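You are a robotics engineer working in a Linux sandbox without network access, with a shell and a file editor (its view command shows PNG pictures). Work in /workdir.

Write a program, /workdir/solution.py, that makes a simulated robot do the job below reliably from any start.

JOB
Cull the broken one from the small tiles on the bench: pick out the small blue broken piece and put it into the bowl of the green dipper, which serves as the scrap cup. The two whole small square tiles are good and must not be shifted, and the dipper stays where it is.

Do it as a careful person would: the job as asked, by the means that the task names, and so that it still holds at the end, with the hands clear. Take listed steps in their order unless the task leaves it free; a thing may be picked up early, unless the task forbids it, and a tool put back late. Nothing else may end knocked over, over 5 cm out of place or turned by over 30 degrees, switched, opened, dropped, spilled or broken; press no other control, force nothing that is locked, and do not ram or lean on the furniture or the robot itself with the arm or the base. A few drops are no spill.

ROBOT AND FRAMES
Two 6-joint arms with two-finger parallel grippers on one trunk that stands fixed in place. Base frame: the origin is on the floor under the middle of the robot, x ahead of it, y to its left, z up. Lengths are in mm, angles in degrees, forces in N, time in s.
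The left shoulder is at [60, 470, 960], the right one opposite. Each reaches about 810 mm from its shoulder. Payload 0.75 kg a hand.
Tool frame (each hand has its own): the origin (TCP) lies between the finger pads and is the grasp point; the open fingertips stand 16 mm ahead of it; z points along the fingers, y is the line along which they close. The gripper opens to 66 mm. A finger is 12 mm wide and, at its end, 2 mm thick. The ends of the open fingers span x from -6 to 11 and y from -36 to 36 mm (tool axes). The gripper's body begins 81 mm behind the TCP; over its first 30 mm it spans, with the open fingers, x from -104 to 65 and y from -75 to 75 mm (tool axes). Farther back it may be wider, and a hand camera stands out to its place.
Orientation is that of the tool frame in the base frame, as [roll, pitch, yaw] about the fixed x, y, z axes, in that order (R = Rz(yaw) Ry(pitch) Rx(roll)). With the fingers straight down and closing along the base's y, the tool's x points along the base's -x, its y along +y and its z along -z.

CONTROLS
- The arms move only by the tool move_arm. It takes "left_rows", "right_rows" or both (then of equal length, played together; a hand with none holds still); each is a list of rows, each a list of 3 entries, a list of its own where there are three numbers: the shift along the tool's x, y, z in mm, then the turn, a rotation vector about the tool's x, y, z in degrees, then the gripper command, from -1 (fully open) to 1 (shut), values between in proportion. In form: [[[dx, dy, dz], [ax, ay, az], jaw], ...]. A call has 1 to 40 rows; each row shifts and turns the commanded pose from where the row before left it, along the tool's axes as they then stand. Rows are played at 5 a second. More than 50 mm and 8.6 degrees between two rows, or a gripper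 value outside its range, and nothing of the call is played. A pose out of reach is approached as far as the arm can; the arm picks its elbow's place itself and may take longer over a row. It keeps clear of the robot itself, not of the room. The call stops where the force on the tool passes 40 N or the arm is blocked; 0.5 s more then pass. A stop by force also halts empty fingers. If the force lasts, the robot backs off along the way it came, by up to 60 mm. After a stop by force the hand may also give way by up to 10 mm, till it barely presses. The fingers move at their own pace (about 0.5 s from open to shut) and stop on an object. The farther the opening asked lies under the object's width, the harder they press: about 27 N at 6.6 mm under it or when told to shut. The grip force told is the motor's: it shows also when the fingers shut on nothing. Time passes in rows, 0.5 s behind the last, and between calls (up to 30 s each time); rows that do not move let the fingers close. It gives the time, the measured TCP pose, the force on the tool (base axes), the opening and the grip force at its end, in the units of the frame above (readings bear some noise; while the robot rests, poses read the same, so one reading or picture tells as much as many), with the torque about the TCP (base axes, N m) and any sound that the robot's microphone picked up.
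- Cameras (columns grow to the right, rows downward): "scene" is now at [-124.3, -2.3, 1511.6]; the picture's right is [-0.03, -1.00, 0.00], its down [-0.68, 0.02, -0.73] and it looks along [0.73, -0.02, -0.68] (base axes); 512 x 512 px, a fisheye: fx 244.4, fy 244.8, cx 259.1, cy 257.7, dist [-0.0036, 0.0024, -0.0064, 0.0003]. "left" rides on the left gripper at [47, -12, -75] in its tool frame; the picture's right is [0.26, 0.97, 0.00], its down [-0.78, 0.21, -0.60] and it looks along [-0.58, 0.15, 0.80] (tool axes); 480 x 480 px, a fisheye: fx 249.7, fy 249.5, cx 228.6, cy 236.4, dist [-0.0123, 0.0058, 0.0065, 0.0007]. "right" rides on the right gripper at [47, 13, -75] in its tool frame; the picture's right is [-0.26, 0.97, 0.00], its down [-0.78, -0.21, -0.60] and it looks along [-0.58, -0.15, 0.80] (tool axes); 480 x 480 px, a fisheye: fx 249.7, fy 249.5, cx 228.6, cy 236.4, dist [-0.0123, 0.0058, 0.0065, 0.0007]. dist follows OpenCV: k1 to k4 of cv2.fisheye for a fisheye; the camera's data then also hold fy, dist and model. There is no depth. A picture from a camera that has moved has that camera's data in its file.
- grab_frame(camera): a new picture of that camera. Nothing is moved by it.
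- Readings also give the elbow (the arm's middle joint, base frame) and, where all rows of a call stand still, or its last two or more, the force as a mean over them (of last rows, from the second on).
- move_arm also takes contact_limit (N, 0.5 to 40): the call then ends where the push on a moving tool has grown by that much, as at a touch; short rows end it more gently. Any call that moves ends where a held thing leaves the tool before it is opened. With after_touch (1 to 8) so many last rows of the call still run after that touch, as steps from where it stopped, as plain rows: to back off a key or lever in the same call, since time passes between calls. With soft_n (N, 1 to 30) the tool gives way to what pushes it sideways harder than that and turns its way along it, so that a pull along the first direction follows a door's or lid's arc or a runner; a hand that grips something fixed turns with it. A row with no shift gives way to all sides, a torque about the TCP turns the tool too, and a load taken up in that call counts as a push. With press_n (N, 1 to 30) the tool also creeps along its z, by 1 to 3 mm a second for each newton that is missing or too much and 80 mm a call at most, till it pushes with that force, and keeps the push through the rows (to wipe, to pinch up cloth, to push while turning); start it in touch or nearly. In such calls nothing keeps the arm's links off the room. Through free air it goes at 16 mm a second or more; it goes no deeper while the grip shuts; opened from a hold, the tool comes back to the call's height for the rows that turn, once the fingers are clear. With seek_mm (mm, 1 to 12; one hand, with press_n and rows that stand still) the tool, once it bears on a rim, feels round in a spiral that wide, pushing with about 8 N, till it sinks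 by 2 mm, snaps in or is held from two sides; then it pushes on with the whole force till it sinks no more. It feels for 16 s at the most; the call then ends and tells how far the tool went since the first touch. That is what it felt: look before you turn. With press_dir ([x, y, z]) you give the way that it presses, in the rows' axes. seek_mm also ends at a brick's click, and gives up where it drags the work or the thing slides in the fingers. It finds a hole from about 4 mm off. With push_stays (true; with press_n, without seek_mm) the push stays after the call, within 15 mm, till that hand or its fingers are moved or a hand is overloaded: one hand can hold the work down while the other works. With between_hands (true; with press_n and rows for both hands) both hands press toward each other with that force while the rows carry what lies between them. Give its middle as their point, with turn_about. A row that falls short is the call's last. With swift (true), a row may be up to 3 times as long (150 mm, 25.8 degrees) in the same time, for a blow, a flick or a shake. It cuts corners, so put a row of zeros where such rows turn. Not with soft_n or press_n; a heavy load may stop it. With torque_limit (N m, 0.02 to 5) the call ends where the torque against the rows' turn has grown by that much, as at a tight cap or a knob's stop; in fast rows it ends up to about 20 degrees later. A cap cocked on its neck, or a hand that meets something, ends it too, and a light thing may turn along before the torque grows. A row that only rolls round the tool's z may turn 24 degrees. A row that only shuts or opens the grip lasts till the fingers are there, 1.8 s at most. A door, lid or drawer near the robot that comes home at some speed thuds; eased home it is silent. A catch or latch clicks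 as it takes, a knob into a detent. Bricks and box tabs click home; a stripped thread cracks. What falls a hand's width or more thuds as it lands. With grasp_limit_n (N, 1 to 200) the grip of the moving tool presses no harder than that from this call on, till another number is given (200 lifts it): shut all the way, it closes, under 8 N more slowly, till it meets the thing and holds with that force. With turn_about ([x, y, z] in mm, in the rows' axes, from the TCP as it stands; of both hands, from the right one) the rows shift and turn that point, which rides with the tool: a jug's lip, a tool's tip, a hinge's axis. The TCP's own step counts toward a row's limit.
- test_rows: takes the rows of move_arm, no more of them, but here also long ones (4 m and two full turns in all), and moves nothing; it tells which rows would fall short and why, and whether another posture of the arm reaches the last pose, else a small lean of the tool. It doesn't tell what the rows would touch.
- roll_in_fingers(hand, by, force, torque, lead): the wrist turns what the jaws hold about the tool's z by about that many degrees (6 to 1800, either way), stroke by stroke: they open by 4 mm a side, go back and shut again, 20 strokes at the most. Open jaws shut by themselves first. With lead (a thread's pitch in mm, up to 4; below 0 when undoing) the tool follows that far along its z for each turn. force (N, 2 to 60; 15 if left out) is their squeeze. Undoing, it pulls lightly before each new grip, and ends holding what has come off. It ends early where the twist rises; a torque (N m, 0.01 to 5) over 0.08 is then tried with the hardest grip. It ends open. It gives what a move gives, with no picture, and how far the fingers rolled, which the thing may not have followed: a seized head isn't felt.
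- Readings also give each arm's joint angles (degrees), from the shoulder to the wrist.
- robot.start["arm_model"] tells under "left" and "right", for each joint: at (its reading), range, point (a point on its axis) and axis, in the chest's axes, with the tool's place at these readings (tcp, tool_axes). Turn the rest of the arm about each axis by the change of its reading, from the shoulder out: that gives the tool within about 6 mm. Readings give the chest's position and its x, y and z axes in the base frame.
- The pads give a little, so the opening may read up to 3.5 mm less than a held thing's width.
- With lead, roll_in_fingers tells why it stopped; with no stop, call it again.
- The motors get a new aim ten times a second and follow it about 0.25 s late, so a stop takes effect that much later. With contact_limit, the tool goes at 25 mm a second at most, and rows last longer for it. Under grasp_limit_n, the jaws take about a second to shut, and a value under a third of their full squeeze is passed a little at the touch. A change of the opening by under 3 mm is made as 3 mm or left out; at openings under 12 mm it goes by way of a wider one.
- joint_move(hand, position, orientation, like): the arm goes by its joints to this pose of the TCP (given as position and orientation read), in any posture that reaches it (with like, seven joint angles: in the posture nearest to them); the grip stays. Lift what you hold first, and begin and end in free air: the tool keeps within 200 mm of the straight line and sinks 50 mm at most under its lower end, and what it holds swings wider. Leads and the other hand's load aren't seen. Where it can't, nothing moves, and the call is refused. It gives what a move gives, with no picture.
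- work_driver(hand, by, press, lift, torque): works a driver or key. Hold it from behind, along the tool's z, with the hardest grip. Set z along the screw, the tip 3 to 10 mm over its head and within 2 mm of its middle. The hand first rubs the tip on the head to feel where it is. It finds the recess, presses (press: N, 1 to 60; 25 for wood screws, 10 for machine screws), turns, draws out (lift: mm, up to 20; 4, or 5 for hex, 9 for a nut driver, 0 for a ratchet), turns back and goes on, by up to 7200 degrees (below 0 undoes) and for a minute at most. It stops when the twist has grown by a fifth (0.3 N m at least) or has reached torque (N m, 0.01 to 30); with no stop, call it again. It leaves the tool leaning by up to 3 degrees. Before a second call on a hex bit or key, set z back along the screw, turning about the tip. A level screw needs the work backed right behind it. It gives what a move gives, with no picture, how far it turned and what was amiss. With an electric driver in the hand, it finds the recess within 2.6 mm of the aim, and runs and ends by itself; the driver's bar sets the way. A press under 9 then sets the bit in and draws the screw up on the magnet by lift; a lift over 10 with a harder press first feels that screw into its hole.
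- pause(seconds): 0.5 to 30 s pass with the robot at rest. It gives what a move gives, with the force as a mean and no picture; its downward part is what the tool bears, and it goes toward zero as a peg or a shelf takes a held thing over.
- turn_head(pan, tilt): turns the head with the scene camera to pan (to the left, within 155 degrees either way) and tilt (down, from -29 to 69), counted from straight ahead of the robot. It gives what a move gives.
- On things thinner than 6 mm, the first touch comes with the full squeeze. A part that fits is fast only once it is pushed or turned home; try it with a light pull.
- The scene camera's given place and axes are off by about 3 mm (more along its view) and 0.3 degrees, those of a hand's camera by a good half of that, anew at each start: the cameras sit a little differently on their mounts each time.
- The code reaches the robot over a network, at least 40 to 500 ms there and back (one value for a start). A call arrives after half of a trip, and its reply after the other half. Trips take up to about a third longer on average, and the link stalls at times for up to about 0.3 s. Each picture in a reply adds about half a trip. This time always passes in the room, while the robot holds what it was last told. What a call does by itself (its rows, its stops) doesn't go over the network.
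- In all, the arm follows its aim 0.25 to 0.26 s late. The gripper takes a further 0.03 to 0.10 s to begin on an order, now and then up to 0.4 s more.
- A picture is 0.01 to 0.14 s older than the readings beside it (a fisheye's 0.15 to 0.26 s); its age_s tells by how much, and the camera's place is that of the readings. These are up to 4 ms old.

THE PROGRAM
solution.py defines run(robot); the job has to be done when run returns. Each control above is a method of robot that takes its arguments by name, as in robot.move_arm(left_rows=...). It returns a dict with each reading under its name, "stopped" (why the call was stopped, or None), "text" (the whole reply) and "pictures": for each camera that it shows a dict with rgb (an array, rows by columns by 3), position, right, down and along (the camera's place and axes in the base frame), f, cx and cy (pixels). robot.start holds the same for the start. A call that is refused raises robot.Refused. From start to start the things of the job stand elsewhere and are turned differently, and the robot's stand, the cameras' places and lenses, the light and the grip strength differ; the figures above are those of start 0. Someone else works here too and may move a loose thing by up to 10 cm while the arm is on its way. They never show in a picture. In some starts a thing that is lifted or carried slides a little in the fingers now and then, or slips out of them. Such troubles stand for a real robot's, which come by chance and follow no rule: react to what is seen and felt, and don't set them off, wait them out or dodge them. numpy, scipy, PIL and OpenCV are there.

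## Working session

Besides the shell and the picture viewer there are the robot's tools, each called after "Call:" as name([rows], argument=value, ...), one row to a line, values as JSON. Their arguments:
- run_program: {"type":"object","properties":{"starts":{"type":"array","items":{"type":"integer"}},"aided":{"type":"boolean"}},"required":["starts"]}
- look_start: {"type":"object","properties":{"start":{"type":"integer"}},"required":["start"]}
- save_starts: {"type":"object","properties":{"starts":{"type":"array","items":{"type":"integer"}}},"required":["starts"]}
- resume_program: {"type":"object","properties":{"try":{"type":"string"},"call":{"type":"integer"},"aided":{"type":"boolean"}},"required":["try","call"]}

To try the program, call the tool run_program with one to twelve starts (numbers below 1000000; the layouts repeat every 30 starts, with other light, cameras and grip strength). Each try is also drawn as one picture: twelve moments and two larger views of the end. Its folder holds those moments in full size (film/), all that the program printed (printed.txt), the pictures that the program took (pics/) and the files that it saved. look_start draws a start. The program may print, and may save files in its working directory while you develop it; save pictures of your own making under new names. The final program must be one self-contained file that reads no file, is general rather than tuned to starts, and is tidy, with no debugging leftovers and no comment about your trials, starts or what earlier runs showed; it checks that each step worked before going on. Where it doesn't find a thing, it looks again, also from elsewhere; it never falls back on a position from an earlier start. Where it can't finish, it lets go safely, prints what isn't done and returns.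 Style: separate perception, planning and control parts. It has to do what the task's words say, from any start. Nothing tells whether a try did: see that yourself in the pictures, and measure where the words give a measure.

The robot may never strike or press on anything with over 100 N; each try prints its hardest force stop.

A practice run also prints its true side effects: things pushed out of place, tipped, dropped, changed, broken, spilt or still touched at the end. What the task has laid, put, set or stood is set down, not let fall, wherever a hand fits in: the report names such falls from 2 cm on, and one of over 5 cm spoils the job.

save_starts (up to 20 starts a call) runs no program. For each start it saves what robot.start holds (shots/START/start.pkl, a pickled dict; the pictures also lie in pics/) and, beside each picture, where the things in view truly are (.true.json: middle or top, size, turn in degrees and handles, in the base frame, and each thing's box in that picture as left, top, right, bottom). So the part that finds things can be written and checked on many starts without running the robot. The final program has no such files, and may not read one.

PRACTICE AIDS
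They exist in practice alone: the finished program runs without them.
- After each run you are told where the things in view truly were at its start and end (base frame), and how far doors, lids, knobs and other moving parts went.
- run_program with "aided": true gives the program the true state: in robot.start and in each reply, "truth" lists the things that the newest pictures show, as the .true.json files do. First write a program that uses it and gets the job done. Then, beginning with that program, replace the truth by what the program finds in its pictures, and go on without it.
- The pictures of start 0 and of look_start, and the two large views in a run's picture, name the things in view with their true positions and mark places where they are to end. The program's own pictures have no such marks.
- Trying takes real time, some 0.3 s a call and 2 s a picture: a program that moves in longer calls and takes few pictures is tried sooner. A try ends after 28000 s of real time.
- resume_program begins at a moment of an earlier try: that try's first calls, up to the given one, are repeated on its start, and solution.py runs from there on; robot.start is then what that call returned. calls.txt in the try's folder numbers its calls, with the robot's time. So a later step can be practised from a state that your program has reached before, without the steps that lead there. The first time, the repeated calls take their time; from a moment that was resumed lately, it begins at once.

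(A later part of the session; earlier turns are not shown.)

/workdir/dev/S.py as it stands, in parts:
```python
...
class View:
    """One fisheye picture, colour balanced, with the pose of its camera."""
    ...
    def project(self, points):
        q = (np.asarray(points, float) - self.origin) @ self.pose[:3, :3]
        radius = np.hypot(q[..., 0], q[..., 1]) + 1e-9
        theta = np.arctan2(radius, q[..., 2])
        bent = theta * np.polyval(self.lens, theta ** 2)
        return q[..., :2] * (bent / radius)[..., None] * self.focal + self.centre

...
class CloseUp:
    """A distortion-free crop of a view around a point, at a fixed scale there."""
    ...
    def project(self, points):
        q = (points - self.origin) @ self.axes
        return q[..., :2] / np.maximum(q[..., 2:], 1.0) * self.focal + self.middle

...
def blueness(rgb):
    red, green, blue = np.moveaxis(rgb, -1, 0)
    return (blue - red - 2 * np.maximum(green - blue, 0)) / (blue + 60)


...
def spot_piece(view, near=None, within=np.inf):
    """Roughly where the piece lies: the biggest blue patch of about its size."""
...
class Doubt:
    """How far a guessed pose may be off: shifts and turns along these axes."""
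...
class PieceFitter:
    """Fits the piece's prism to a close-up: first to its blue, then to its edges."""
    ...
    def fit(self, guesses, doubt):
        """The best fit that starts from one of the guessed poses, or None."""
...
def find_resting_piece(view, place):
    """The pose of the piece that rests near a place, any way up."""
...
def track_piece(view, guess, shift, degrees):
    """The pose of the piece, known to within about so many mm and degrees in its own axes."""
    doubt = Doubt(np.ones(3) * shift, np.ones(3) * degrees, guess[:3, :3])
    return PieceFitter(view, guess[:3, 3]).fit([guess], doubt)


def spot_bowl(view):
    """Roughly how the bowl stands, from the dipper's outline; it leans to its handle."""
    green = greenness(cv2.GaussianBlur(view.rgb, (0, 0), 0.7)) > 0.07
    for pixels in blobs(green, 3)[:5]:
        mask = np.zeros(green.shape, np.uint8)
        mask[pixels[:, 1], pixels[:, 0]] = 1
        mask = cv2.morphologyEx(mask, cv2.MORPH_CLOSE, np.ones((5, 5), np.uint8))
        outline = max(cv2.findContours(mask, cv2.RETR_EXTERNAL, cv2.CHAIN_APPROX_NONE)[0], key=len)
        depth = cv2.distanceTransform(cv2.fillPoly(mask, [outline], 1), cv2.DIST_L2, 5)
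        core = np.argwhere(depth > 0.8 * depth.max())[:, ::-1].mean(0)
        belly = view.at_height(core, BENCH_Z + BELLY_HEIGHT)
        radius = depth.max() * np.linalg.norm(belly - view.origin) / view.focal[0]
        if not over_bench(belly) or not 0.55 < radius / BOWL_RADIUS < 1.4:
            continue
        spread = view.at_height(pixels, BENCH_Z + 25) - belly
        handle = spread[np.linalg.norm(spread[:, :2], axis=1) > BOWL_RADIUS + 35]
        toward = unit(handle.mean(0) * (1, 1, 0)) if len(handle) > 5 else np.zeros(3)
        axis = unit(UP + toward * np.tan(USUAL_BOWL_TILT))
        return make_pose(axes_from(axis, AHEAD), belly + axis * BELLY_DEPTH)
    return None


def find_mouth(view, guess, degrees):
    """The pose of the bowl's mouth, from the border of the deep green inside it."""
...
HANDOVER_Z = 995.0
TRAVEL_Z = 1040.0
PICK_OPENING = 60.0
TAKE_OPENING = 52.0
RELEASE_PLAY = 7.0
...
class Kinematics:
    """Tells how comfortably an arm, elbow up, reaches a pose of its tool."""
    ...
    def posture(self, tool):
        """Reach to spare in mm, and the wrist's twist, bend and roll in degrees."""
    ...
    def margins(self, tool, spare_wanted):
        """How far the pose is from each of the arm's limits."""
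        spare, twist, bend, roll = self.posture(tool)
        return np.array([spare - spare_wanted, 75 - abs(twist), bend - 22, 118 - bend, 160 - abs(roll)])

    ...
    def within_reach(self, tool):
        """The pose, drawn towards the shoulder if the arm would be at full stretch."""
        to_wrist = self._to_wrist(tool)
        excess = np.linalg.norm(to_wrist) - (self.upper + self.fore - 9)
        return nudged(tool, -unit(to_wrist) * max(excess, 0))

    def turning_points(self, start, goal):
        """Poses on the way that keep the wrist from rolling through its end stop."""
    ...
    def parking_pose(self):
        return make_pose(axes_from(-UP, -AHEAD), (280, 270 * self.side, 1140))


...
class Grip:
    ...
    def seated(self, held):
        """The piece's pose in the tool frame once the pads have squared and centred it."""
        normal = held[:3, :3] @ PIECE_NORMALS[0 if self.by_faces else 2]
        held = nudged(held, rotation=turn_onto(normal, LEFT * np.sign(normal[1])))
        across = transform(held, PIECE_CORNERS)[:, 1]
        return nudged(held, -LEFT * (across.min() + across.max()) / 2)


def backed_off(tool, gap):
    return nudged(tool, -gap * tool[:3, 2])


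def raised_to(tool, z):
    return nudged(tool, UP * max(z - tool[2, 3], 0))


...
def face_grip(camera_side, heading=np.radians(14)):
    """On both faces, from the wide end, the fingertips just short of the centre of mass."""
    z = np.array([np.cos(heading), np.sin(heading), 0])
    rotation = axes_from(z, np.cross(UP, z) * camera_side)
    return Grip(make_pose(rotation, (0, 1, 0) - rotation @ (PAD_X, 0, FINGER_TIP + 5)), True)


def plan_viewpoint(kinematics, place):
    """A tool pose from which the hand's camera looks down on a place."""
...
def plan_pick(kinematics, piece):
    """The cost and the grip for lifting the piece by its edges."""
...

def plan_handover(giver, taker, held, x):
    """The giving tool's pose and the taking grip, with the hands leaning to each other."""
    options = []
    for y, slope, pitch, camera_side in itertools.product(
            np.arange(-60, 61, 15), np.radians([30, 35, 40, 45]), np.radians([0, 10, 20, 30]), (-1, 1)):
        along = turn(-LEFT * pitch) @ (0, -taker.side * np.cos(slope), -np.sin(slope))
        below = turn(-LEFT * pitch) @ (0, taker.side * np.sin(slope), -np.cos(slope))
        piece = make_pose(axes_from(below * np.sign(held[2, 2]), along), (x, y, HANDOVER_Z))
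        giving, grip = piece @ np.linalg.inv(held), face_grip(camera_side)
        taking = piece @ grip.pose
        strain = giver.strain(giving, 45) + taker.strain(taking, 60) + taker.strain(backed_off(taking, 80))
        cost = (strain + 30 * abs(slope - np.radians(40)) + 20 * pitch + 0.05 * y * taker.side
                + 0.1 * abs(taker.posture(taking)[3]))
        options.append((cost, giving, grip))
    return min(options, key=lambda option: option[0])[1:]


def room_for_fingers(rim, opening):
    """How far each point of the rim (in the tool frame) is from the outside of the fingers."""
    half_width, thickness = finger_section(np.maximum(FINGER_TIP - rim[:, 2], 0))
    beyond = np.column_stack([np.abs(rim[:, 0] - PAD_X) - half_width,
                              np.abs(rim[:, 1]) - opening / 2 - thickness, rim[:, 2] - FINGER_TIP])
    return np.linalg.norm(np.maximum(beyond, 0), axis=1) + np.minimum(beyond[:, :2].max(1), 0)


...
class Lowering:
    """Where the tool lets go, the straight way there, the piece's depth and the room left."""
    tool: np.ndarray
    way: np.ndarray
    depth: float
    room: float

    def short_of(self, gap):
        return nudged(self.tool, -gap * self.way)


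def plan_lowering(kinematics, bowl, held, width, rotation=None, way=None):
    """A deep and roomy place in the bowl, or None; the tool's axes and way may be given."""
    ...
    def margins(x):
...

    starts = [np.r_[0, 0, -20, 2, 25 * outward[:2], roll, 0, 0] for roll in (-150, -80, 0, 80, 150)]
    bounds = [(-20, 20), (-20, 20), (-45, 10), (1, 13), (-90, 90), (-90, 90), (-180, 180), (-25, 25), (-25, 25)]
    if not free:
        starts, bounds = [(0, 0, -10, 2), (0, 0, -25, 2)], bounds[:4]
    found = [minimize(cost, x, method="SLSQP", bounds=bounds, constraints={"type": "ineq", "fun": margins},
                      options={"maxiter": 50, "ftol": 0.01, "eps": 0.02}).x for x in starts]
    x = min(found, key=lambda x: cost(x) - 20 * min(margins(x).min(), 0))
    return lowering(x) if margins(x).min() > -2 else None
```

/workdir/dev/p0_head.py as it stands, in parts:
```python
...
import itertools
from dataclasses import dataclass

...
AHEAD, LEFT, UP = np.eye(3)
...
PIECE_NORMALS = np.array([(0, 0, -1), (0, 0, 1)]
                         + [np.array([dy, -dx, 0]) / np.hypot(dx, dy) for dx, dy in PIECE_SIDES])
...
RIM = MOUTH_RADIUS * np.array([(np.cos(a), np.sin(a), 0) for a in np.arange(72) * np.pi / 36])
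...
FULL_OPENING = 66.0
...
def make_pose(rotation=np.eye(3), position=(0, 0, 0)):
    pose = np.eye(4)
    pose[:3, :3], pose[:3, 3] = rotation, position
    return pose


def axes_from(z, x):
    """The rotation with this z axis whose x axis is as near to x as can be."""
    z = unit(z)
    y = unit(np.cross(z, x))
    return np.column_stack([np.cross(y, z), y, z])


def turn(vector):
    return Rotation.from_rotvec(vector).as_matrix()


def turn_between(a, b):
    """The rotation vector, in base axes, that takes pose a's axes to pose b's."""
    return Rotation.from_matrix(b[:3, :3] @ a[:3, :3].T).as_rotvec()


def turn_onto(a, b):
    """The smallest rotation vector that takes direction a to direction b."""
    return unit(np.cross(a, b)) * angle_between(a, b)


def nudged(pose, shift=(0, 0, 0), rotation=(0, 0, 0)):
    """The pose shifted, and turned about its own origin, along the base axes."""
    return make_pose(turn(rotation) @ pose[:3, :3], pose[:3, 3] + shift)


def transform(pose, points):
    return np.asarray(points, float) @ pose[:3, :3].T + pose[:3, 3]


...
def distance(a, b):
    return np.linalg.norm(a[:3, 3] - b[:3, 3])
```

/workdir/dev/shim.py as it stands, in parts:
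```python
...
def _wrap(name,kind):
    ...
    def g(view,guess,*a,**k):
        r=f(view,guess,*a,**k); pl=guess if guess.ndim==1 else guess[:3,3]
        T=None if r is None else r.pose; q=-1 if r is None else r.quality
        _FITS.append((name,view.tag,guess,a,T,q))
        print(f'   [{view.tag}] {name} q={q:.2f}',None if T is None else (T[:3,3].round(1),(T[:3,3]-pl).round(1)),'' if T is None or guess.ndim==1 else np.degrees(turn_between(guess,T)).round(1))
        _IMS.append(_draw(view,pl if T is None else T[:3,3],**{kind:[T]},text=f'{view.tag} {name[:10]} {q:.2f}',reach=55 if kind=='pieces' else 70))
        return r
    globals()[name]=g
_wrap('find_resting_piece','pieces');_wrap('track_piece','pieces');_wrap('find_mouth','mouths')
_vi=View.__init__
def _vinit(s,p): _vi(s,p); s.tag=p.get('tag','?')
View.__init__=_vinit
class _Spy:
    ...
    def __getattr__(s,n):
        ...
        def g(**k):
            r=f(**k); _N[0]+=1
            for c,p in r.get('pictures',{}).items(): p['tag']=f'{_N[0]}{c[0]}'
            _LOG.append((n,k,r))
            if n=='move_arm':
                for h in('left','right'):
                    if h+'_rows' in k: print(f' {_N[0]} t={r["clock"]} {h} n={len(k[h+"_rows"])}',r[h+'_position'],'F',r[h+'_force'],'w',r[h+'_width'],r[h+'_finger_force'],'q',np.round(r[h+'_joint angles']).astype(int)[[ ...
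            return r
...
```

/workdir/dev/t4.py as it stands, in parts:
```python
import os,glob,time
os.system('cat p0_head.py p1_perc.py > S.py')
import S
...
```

```bash
cd /workdir/dev; python3 - <<'E'
s=open('p2_plan.py').read()
i=s.index('def plan_handover'); j=s.index('def room_for_fingers')
s=s[:i]+s[j:]
s=s.replace('''    depth: float
    room: float
''','''    depth: float
    room: float
    cost: float = 0.0
''')
s=s.replace('''    return lowering(x) if margins(x).min() > -2 else None
''','''    return replace(lowering(x), cost=cost(x)) if margins(x).min() > -2 else None


def plan_handover(giver, taker, held, x, bowl):
    """The giving tool's pose and the taking grip, or None if the taker cannot reach the bowl."""
    options = []
    for grip in (face_grip(-1), face_grip(1)):
        lowering = plan_lowering(taker, bowl, np.linalg.inv(grip.pose), grip.width())
        if lowering is None:
            continue
        for y, slope, pitch in itertools.product(np.arange(-60, 61, 15), np.radians([30, 35, 40, 45]),
                                                 np.radians([-7, 0, 7, 14, 21])):
            along = turn(-LEFT * pitch) @ (0, -taker.side * np.cos(slope), -np.sin(slope))
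            below = turn(-LEFT * pitch) @ (0, taker.side * np.sin(slope), -np.cos(slope))
            piece = make_pose(axes_from(below * np.sign(held[2, 2]), along), (x, y, HANDOVER_Z))
            giving, taking = piece @ np.linalg.inv(held), piece @ grip.pose
            strain = giver.strain(giving, 45) + taker.strain(taking, 55) + taker.strain(backed_off(taking, 80))
            cost = (lowering.cost + strain + 30 * abs(slope - np.radians(40)) + 20 * abs(pitch)
                    + 0.05 * y * taker.side + 0.3 * max(abs(taker.posture(taking)[3]) - 140, 0))
            options.append((cost, giving, grip))
    return min(options, key=lambda option: option[0])[1:] if options else None
''')
open('p2_plan.py','w').write(s)
s=open('p0_head.py').read()
s=s.replace("import dataclass","import dataclass, replace")
open('p0_head.py','w').write(s)

s=open('p1_perc.py').read()
s=s.replace('''def spot_bowl(view):''','''def track_resting_piece(view, piece):
    """The pose of the piece that rests about so; it is level but for the camera's error."""
    down = piece[:3, :3] @ PIECE_NORMALS[(PIECE_NORMALS @ piece[2, :3]).argmin()]
    level = nudged(piece, rotation=turn_onto(down, -UP))
    return PieceFitter(view, piece[:3, 3]).fit([level], Doubt((6, 6, 6), (2.5, 2.5, 4), np.eye(3)))


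def track_held_piece(view, held):
    """The pose of the piece in the camera's own hand, where it can only slide between the pads."""
    guess = view.tool @ held
    return PieceFitter(view, guess[:3, 3]).fit([guess], Doubt((4, 1.5, 4), (1, 5, 1), view.tool[:3, :3]))


def spot_bowl(view):''')
s+='''
def blue_in_bowl(view, bowl):
    """The area of blue, in square mm, that is seen through the bowl's mouth."""
    crop = CloseUp(view, bowl[:3, 3], 60)
    mouth = np.zeros(crop.rgb.shape[:2], np.uint8)
    cv2.fillConvexPoly(mouth, crop.project(transform(bowl, RIM)).astype(np.int32), 1)
    return (blueness(crop.rgb)[mouth > 0] > 0.06).sum() / CloseUp.SCALE ** 2


'''
s=s.replace("/ 24)\n\n\n\ndef blue_in","/ 24)\n\n\ndef blue_in")
open('p1_perc.py','w').write(s)
E
cat > p3_ctrl.py <<'E'
# ----------------------------------------------------------------------------------
# Control
# ----------------------------------------------------------------------------------

ATTEMPTS = 10


class Setback(Exception):
    """A step did not work; the job is taken up again from how things stand."""


def require(condition, complaint):
    if not condition:
        raise Setback(complaint)


def sure(sighting, quality=0.5):
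    return sighting is not None and sighting.quality >= quality


class Arm:
    """One arm: remembers what it was told, reads where it got to."""

    def __init__(self, robot, name):
        self.robot, self.name = robot, name
        self.kinematics = Kinematics(robot.start["arm_model"][name], robot.start["chest position"])
        self._read(robot.start)
        self.mount = np.linalg.inv(self.pose) @ View(robot.start["pictures"][name]).pose
        self.aim = self.pose.copy()
        self.jaw = -1.0
        self.grip = None
        self.held = None  # the piece's pose in the tool frame

    def _read(self, reply):
        angles = reply[self.name + "_orientation"]
        self.pose = make_pose(Rotation.from_euler("xyz", angles, degrees=True).as_matrix(),
                              reply[self.name + "_position"])
        self.opening = reply[self.name + "_width"]

    def _play(self, rows):
        for first in range(0, len(rows), 40):
            reply = self.robot.move_arm(**{self.name + "_rows": rows[first:first + 40]})
            self._read(reply)
            if reply["stopped"] or "out of reach" in reply["text"] or distance(self.aim, self.pose) > 40 and len(rows) <= first + 40:
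                self.aim = self.pose.copy()
            require(not reply["stopped"], f"the {self.name} arm was stopped: {reply['stopped']}")

    def _still(self, count):
        return [[[0, 0, 0], [0, 0, 0], self.jaw]] * count

    def move(self, *goals, pace=30.0):
        """Go through these poses in straight lines, at most pace mm a row, and come to rest."""
        rows = []
        for goal in goals:
            for stop in self.kinematics.turning_points(self.aim, goal) + [goal]:
                start, swing = self.aim, turn_between(self.aim, stop)
                count = max(distance(start, stop) / pace, np.degrees(np.linalg.norm(swing)) / 8)
                share = np.linspace(0, 1, int(np.ceil(1.25 * count)) + 2)[1:]
                for s in share - 0.25 * np.sin(2 * np.pi * share) / (2 * np.pi):
                    pose = self.kinematics.within_reach(nudged(start, (stop - start)[:3, 3] * s, swing * s))
                    step = np.linalg.inv(self.aim) @ pose
                    turned = Rotation.from_matrix(step[:3, :3]).as_rotvec(degrees=True)
                    rows.append([step[:3, 3].tolist(), turned.tolist(), self.jaw])
                    self.aim = pose
        self._play(rows + self._still(1))

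    def creep(self, goal, pace=10.0, tolerance=1.5, tries=4):
        """Go to a nearby pose slowly, allowing for the way the soft joints trail their aim."""
        for _ in range(tries):
            if distance(self.pose, goal) < tolerance:
                break
            self.move(nudged(self.aim, (goal - self.pose)[:3, 3], turn_between(self.pose, goal)), pace=pace)

    def set_opening(self, opening):
        self.jaw = float(np.clip(1 - 2 * opening / FULL_OPENING, -1, 1))
        self._play(self._still(3))

    def take(self, grip, piece):
        """Shut the fingers on the piece, which stands at this pose."""
        held = np.linalg.inv(self.pose) @ piece
        self.set_opening(0)
        self.grip, self.held = grip, grip.seated(held)

    def holds(self):
        return self.grip is not None and -5 < self.opening - self.grip.width() < 3

    def let_go(self, opening):
        self.grip = self.held = None
        self.set_opening(opening)

    def look(self):
        view = View(self.robot.grab_frame(camera=self.name)["pictures"][self.name], opening=self.opening)
        self.pose = view.tool = view.pose @ np.linalg.inv(self.mount)
        return view

    def park(self):
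        parking = self.kinematics.parking_pose()
        if distance(self.pose, parking) > 30:
            self.move(raised_to(self.aim, TRAVEL_Z), parking, pace=38)


class Job:
    """The steps of the job, each of which checks its own result."""

    def __init__(self, robot):
        self.robot = robot
        self.arms = [Arm(robot, "right"), Arm(robot, "left")]
        self.bowl = None
        self.rest = None  # the pose from which the piece was last lifted

    def other(self, arm):
        return self.arms[arm is self.arms[0]]

    def scene(self):
        return View(self.robot.grab_frame(camera="scene")["pictures"]["scene"])

    def survey(self):
        for arm in self.arms:
            arm.park()
        self.robot.turn_head(pan=0, tilt=45)
        view = self.scene()
        self.bowl = spot_bowl(view)
        return spot_piece(view)

    def close_in(self, arm, piece, grip, gaps, track, tolerance):
        """Bring the open fingers round the piece step by step, looking after each step."""
        def goal(gap):
            tool = piece @ grip.pose
            if np.linalg.norm(turn_between(tool, arm.pose)) < np.radians(3):
                tool[:3, :3] = arm.pose[:3, :3]
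            return backed_off(tool, gap)

        for gap in gaps:
            for _ in range(4):
                arm.creep(goal(gap))
                seen = track(arm.look(), piece)
                require(sure(seen), "the piece is no longer seen where it was")
                piece = seen.pose
                miss = transform(np.linalg.inv(goal(gap)), arm.pose[:3, 3])
                print('      gap', gap, 'miss', miss.round(1))  # DEV
                if (np.abs(miss) < np.add(tolerance, (gap / 12, gap / 12, gap / 4))).all():
                    break
            else:
                raise Setback(f"the {arm.name} hand could not be lined up with the piece")
        return piece

    def pick(self, place):
        arm = self.arms[0]
        viewpoint = plan_viewpoint(arm.kinematics, place)
        arm.move(raised_to(backed_off(viewpoint, 40), TRAVEL_Z), viewpoint)
        seen = find_resting_piece(arm.look(), place)
        require(sure(seen), "the piece was not found from near by")
        _, grip = plan_pick(arm.kinematics, seen.pose)
        arm.set_opening(PICK_OPENING)
        self.rest = self.close_in(arm, seen.pose, grip, (45, 22, 0), track_resting_piece, (3.5, 3.5, 2.5))
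        arm.take(grip, self.rest)
        require(arm.holds(), "the fingers did not shut on the piece's edges")
        arm.move(nudged(arm.aim, (-10, 0, 75)), pace=25)
        require(arm.holds(), "the piece slipped out as it was lifted")
        return arm

    def hand_over(self, giver):
        taker = self.other(giver)
        giving, grip = plan_handover(giver.kinematics, taker.kinematics, giver.held, self.rest[0, 3] - 5, self.bowl)
        giver.move(nudged(giving, UP * 15), pace=20)
        giver.creep(giving, tolerance=6)
        piece = giver.pose @ giver.held
        above = piece[:3, 2] * np.sign(piece[2, 2])
        viewpoint = nudged(backed_off(piece @ grip.pose, 85), above * 40)
        taker.move(raised_to(backed_off(viewpoint, 60), 1140), viewpoint)
        seen = track_piece(taker.look(), piece, 12, 6)
        require(sure(seen), "the taking hand does not see the piece")
        taker.set_opening(TAKE_OPENING)
        piece = self.close_in(taker, seen.pose, grip, (60, 30, 0),
                              lambda view, piece: track_piece(view, piece, 5, 3), (3.5, 3, 3.5))
        taker.take(grip, piece)
        require(taker.holds(), "the taking fingers did not shut on the piece's faces")
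        giver.let_go(FULL_OPENING)
        giver.move(backed_off(giver.aim, 70), pace=20)
        giver.park()
        return taker

    def look_at_bowl(self, arm, degrees):
        view = arm.look()
        mouth = find_mouth(view, self.bowl, degrees)
        require(sure(mouth, 0.3), "the bowl's mouth is not seen where it was")
        self.bowl = mouth.pose
        if arm.grip is not None:
            seen = track_held_piece(view, arm.held)
            if sure(seen, 0.4):
                arm.held = np.linalg.inv(arm.pose) @ seen.pose
        return view

    def set_down(self, arm):
        width = arm.grip.width()
        plan = plan_lowering(arm.kinematics, self.bowl, arm.held, width)
        arm.move(raised_to(arm.aim, 1020), raised_to(plan.short_of(100), 1020), pace=20)
        self.look_at_bowl(arm, 10)
        plan = plan_lowering(arm.kinematics, self.bowl, arm.held, width)
        print('      plan', plan.depth, plan.room, arm.kinematics.posture(plan.tool))  # DEV
        arm.move(plan.short_of(90), pace=20)
        for gap in (70, 45, 20, 0):
            for _ in range(3):
                arm.creep(plan.short_of(gap), tries=3)
                self.look_at_bowl(arm, 3)
                plan = plan_lowering(arm.kinematics, self.bowl, arm.held, width, arm.pose[:3, :3], plan.way)
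                miss = arm.pose[:3, 3] - plan.short_of(gap)[:3, 3]
                print('      gap', gap, 'miss', (miss @ arm.pose[:3, :3]).round(1), round(plan.depth, 1), round(plan.room, 1))  # DEV
                if np.linalg.norm(np.cross(miss, plan.way)) < 3.5 or gap == 0:
                    break
        arm.let_go(width + RELEASE_PLAY)
        self.look_at_bowl(arm, 3)
        arm.move(nudged(arm.aim, -85 * plan.way), pace=15)
        arm.set_opening(FULL_OPENING)
        view = self.look_at_bowl(arm, 5)
        print('blue', blue_in_bowl(view, self.bowl))
        arm.park()

    def run(self):
        place = self.survey()
        print('survey', place, self.bowl[:3, 3], self.bowl[:3, 2])  # DEV
        self.set_down(self.hand_over(self.pick(place)))
        self.scene()


def run(robot):
    Job(robot).run()
E
python3 - <<'E'
s=open('/workdir/dev/shim.py').read()
s=s.replace("_wrap('find_resting_piece','pieces');","_wrap('find_resting_piece','pieces');_wrap('track_resting_piece','pieces');_wrap('track_held_piece','pieces');")
s=s.replace("r=f(view,guess,*a,**k); pl=","r=f(view,guess,*a,**k); g0=guess\n        if name=='track_held_piece': guess=view.tool@guess\n        pl=")
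s=s.replace("_FITS.append((name,view.tag,guess,a,T,q))","_FITS.append((name,view.tag,g0,a,T,q))")
s=s.replace("def _vinit(s,p): _vi(s,p);","def _vinit(s,p,*a,**k): _vi(s,p,*a,**k);")
s=s.replace("r['stopped'] or '',","r['stopped'] or '',[l for l in r['text'].split('\\n') if 'reach' in l or 'clear' in l] or '',")
open('/workdir/dev/shim.py','w').write(s)
E
cat > build.sh <<'E'
cd /workdir/dev; cat p0_head.py p1_perc.py p2_plan.py p3_ctrl.py > S.py
if [ "$1" = final ]; then grep -v '# DEV$' S.py > ../solution.py; else cat S.py shim.py > ../solution.py; fi
python3 -c "import ast;ast.parse(open('../solution.py').read())"
E
sh build.sh; python3 -c "import S"
```

```text
(no output)
```

Call:
run_program(starts=[20,0])

```text
start 20: the program ran to its end; ended at 107 s after 63 calls; force stops 0; side effects: none; picture: runs/007_start20/film.png
truly, at the start (base frame, mm): broken tile piece middle [503.0, -133.0, 891.0], turned -90.0 degrees; green dipper middle [488.0, 25.0, 871.0], turned -74.0 degrees; small diamond tile middle [500.0, -130.0, 874.0], turned -90.0 degrees; small flower tile middle [500.0, -130.0, 858.0], turned -90.0 degrees; stirring stick middle [610.0, -197.0, 1006.0], turned -115.0 degrees; ladle middle [481.0, 381.0, 973.0], turned 99.0 degrees
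truly, at the end (base frame, mm): broken tile piece middle [482.0, 58.0, 876.0], turned 78.0 degrees; green dipper middle [489.0, 25.0, 871.0], turned -74.0 degrees; ladle middle [481.0, 381.0, 973.0], turned 99.0 degrees; stirring stick middle [610.0, -197.0, 1006.0], turned -115.0 degrees; slurry basin middle [533.0, 447.0, 959.0], turned -90.0 degrees; small diamond tile middle [500.0, -130.0, 874.0], turned -90.0 degrees; small flower tile middle [500.0, -130.0, 858.0], turned -90.0 degrees; wooden lath middle [535.0, -490.0, 858.0], turned -102.0 degrees; grey rag middle [699.0, -264.0, 1017.0], turned -120.0 degrees
[ 47  41  42  -4  87 -83]   
   [45l] find_mouth q=0.75 (array([478.1,  54.5, 919.7]), array([-0.8,  2. ,  2.7])) [0.8 0.8 0.1]
   [45l] track_held_piece q=0.97 (array([462.9,  60.1, 966.4]), array([-0.2,  0.3,  0.5])) [-0.2  0.1 -0.6]
      gap 70 miss [-2.4  1.2  4.1] 15.6 9.1
 46 t=82.2 left n=5 [465.3, 58.2, 976.2] F [10.3, -11.1, 3.5] w 17.3 32.9 q [ 47  41  44  -4  84 -83]   
 47 t=83.6 left n=4 [465.7, 58.1, 975.2] F [-5.1, 4.5, 0.5] w 17.3 33.4 q [ 47  41  44  -4  84 -83]   
 48 t=85.1 left n=4 [466.1, 58.3, 966.4] F [-14.3, 14.2, -0.4] w 17.3 33.2 q [ 47  42  44  -4  85 -83]   
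   [49l] find_mouth q=0.67 (array([478.4,  56. , 920.7]), array([0.4, 1.5, 1. ])) [0.2 0.7 0.2]
   [49l] track_held_piece q=0.94 (array([468.7,  59.5, 948.2]), array([-0. ,  0.1,  0.4])) [-0.1  0.  -0.4]
      gap 45 miss [-0.8 -0.6  0.4] 14.6 9.1
 50 t=87.7 left n=6 [472.6, 53.6, 941.3] F [-17.2, 15.7, -0.5] w 17.3 33.1 q [ 47  45  43  -4  82 -83]   
 51 t=88.9 left n=3 [473.9, 52.7, 942.0] F [-21.8, 23.8, -1.4] w 17.3 32.8 q [ 47  45  43  -4  82 -83]   
 52 t=90.2 left n=3 [473.9, 53.2, 941.4] F [10.6, -12.0, 5.9] w 17.3 32.8 q [ 47  45  43  -4  82 -83]   
   [53l] find_mouth q=0.50 (array([479.4,  56.8, 919.7]), array([ 1. ,  0.8, -1. ])) [-0.6  0.6  0.3]
   [53l] track_held_piece q=1.00 (array([476.7,  53.6, 921.6]), array([ 0.2, -0.8, -1.4])) [0.4 0.  0. ]
      gap 20 miss [-2.   0.6  3.3] 13.9 9.2
 54 t=92.6 left n=5 [477.7, 51.5, 931.3] F [-7.6, 7.2, 1.4] w 17.3 32.7 q [ 46  46  43  -4  81 -83]   
 55 t=93.9 left n=3 [479.1, 51.9, 924.2] F [-8.9, 8.7, -0.1] w 17.3 33.1 q [ 46  47  43  -4  80 -83]   
   [56l] find_mouth q=0.38 (array([479.6,  57.8, 920.8]), array([0.1, 1.1, 1. ])) [-0.5  0.8  0.3]
   [56l] track_held_piece q=0.97 (array([482.1,  52.2, 905.1]), array([-0. , -0.1,  0.5])) [-0.4  0.3  0.6]
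      gap 0 miss [-0.9 -0.1  2.7] 12.9 9.3
 57 t=96.0 left n=3 [480.0, 51.6, 920.5] F [11.4, -12.4, 5.6] w 25.2 0.0 q [ 46  47  43  -4  81 -83]   
   [58l] find_mouth q=0.54 (array([475.3,  50.6, 913.4]), array([-4.2, -7.2, -7.3])) [ 0.8 -5.5 -1.7]
 59 t=99.2 left n=10 [460.4, 69.5, 981.6] F [9.6, -10.2, -1.3] w 25.2 0.1 q [ 46  41  42  -4  89 -84]   
 60 t=100.6 left n=3 [459.8, 69.3, 985.0] F [13.2, -13.0, 1.7] w 65.9 0.1 q [ 47  41  42  -4  90 -84]   
   [61l] find_mouth q=0.88 (array([480. ,  54.2, 920.3]), array([4.6, 3.6, 6.9])) [0.1 3.9 1.1]
blue 1071.25
 62 t=107.2 left n=28 [282.6, 268.0, 1137.3] F [10.4, -10.3, 8.6] w 65.9 0.1 q [ 42 -10  86   0 104  42]

start 0: the program ran to its end; ended at 178 s after 97 calls; force stops 0; side effects: none; picture: runs/007_start0/film.png
truly, at the start (base frame, mm): broken tile piece middle [503.0, -133.0, 891.0], turned -90.0 degrees; green dipper middle [552.0, 17.0, 871.0], turned -95.0 degrees; small diamond tile middle [500.0, -130.0, 874.0], turned -90.0 degrees; small flower tile middle [500.0, -130.0, 858.0], turned -90.0 degrees; stirring stick middle [610.0, -197.0, 1006.0], turned -115.0 degrees; ladle middle [481.0, 381.0, 973.0], turned 99.0 degrees
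truly, at the end (base frame, mm): broken tile piece middle [584.0, 56.0, 876.0], turned 164.0 degrees; green dipper middle [557.0, 19.0, 873.0], turned -108.0 degrees; ladle middle [481.0, 381.0, 973.0], turned 99.0 degrees; stirring stick middle [610.0, -197.0, 1006.0], turned -115.0 degrees; small diamond tile middle [500.0, -131.0, 874.0], turned -90.0 degrees; small flower tile middle [500.0, -131.0, 858.0], turned -90.0 degrees; slurry basin middle [533.0, 447.0, 959.0], turned -90.0 degrees; grey rag middle [699.0, -264.0, 1017.0], turned -120.0 degrees; wooden lath middle [535.0, -490.0, 858.0], turned -102.0 degrees
1, -2.5, -7.8])) [-0.4  0.1  0.8]
      gap 70 miss [-1.8  1.2 -4.9] 8.5 6.9
 79 t=148.8 left n=6 [544.7, 65.8, 995.1] F [-15.9, 14.0, -3.9] w 17.3 27.2 q [  43   40   48  -10   65 -103]   
 80 t=150.7 left n=6 [548.0, 64.7, 970.3] F [-17.8, 16.3, -5.1] w 17.3 26.8 q [  43   42   47  -11   64 -102]   
 81 t=152.0 left n=3 [546.9, 66.2, 968.5] F [-16.2, 14.5, -4.5] w 17.3 26.6 q [  43   42   47  -10   65 -103]   
   [82l] find_mouth q=0.46 (array([560.7,  57.3, 917.9]), array([-0.7, -1.8, -0.2])) [ 0.5 -0.3 -0.1]
   [82l] track_held_piece q=1.00 (array([555. ,  65. , 949.4]), array([ 0.4, -0.8, -0.5])) [-0.5 -1.   0.7]
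      gap 45 miss [ 1.5 -1.9 -0.7] 9.4 6.2
 83 t=155.2 left n=6 [553.6, 60.0, 943.4] F [-21.3, 19.3, -2.3] w 17.3 26.7 q [  43   46   45  -10   64 -103]   
 84 t=156.5 left n=3 [555.9, 57.4, 944.8] F [-12.1, 10.8, -1.1] w 17.3 26.9 q [  43   46   44  -10   64 -103]   
 85 t=157.8 left n=3 [556.1, 56.7, 945.4] F [2.9, -3.2, 3.8] w 17.3 26.7 q [  43   46   44  -11   64 -102]   
   [86l] find_mouth q=0.46 (array([560. ,  56.1, 918. ]), array([-0.7, -1.2,  0.1])) [-0.4  0.1  0. ]
   [86l] track_held_piece q=0.94 (array([564.5,  55.4, 926.1]), array([ 0.2, -0.3,  0.1])) [-0.7 -0.1  0.5]
      gap 20 miss [2.  0.4 1.2] 9.5 6.1
 87 t=160.6 left n=5 [559.9, 53.1, 930.1] F [-12.0, 12.9, -0.5] w 17.3 27.4 q [  43   48   44  -12   63 -101]   
 88 t=161.8 left n=3 [561.4, 52.7, 929.6] F [-1.9, 5.5, 4.0] w 17.3 27.5 q [  43   48   44  -12   62 -101]   
 89 t=163.2 left n=3 [562.3, 52.0, 926.6] F [12.6, -10.6, 9.1] w 17.3 27.0 q [  43   48   44  -11   61 -101]   
   [90l] find_mouth q=0.46 (array([568.3,  51. , 919.3]), array([ 8.3, -5.1,  1.3])) [-0.4 -0.1 -0.1]
   [90l] track_held_piece q=1.00 (array([570.6,  50. , 906.8]), array([ 0.1, -0.6, -0.6])) [ 0.5 -0.7 -0.6]
      gap 0 miss [-2.6 -8.9 -0.9] 9.1 6.1
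 91 t=165.7 left n=3 [558.0, 49.0, 925.3] F [-21.2, 20.5, -3.5] w 25.2 0.1 q [  43   48   44  -10   61 -101]   
   [92l] find_mouth q=0.58 (array([565.7,  54.8, 921.1]), array([-2.6,  3.8,  1.8])) [-0.5 -1.9 -0.9]
 93 t=168.8 left n=10 [532.1, 69.9, 980.0] F [19.1, -17.4, 1.6] w 25.2 0.1 q [  43   39   50  -10   66 -102]   
 94 t=170.3 left n=3 [531.0, 70.7, 979.8] F [12.1, -10.4, -1.2] w 65.9 0.0 q [  43   39   51  -10   66 -102]   
   [95l] find_mouth q=0.79 (array([580.4,  56.3, 921.2]), array([14.6,  1.5,  0.1])) [ 4.8 13.4  6.2]
blue 834.0
 96 t=177.4 left n=30 [281.9, 266.4, 1137.4] F [10.3, -9.9, 7.4] w 65.9 0.1 q [ 42  -9  86   0 104  42]
```

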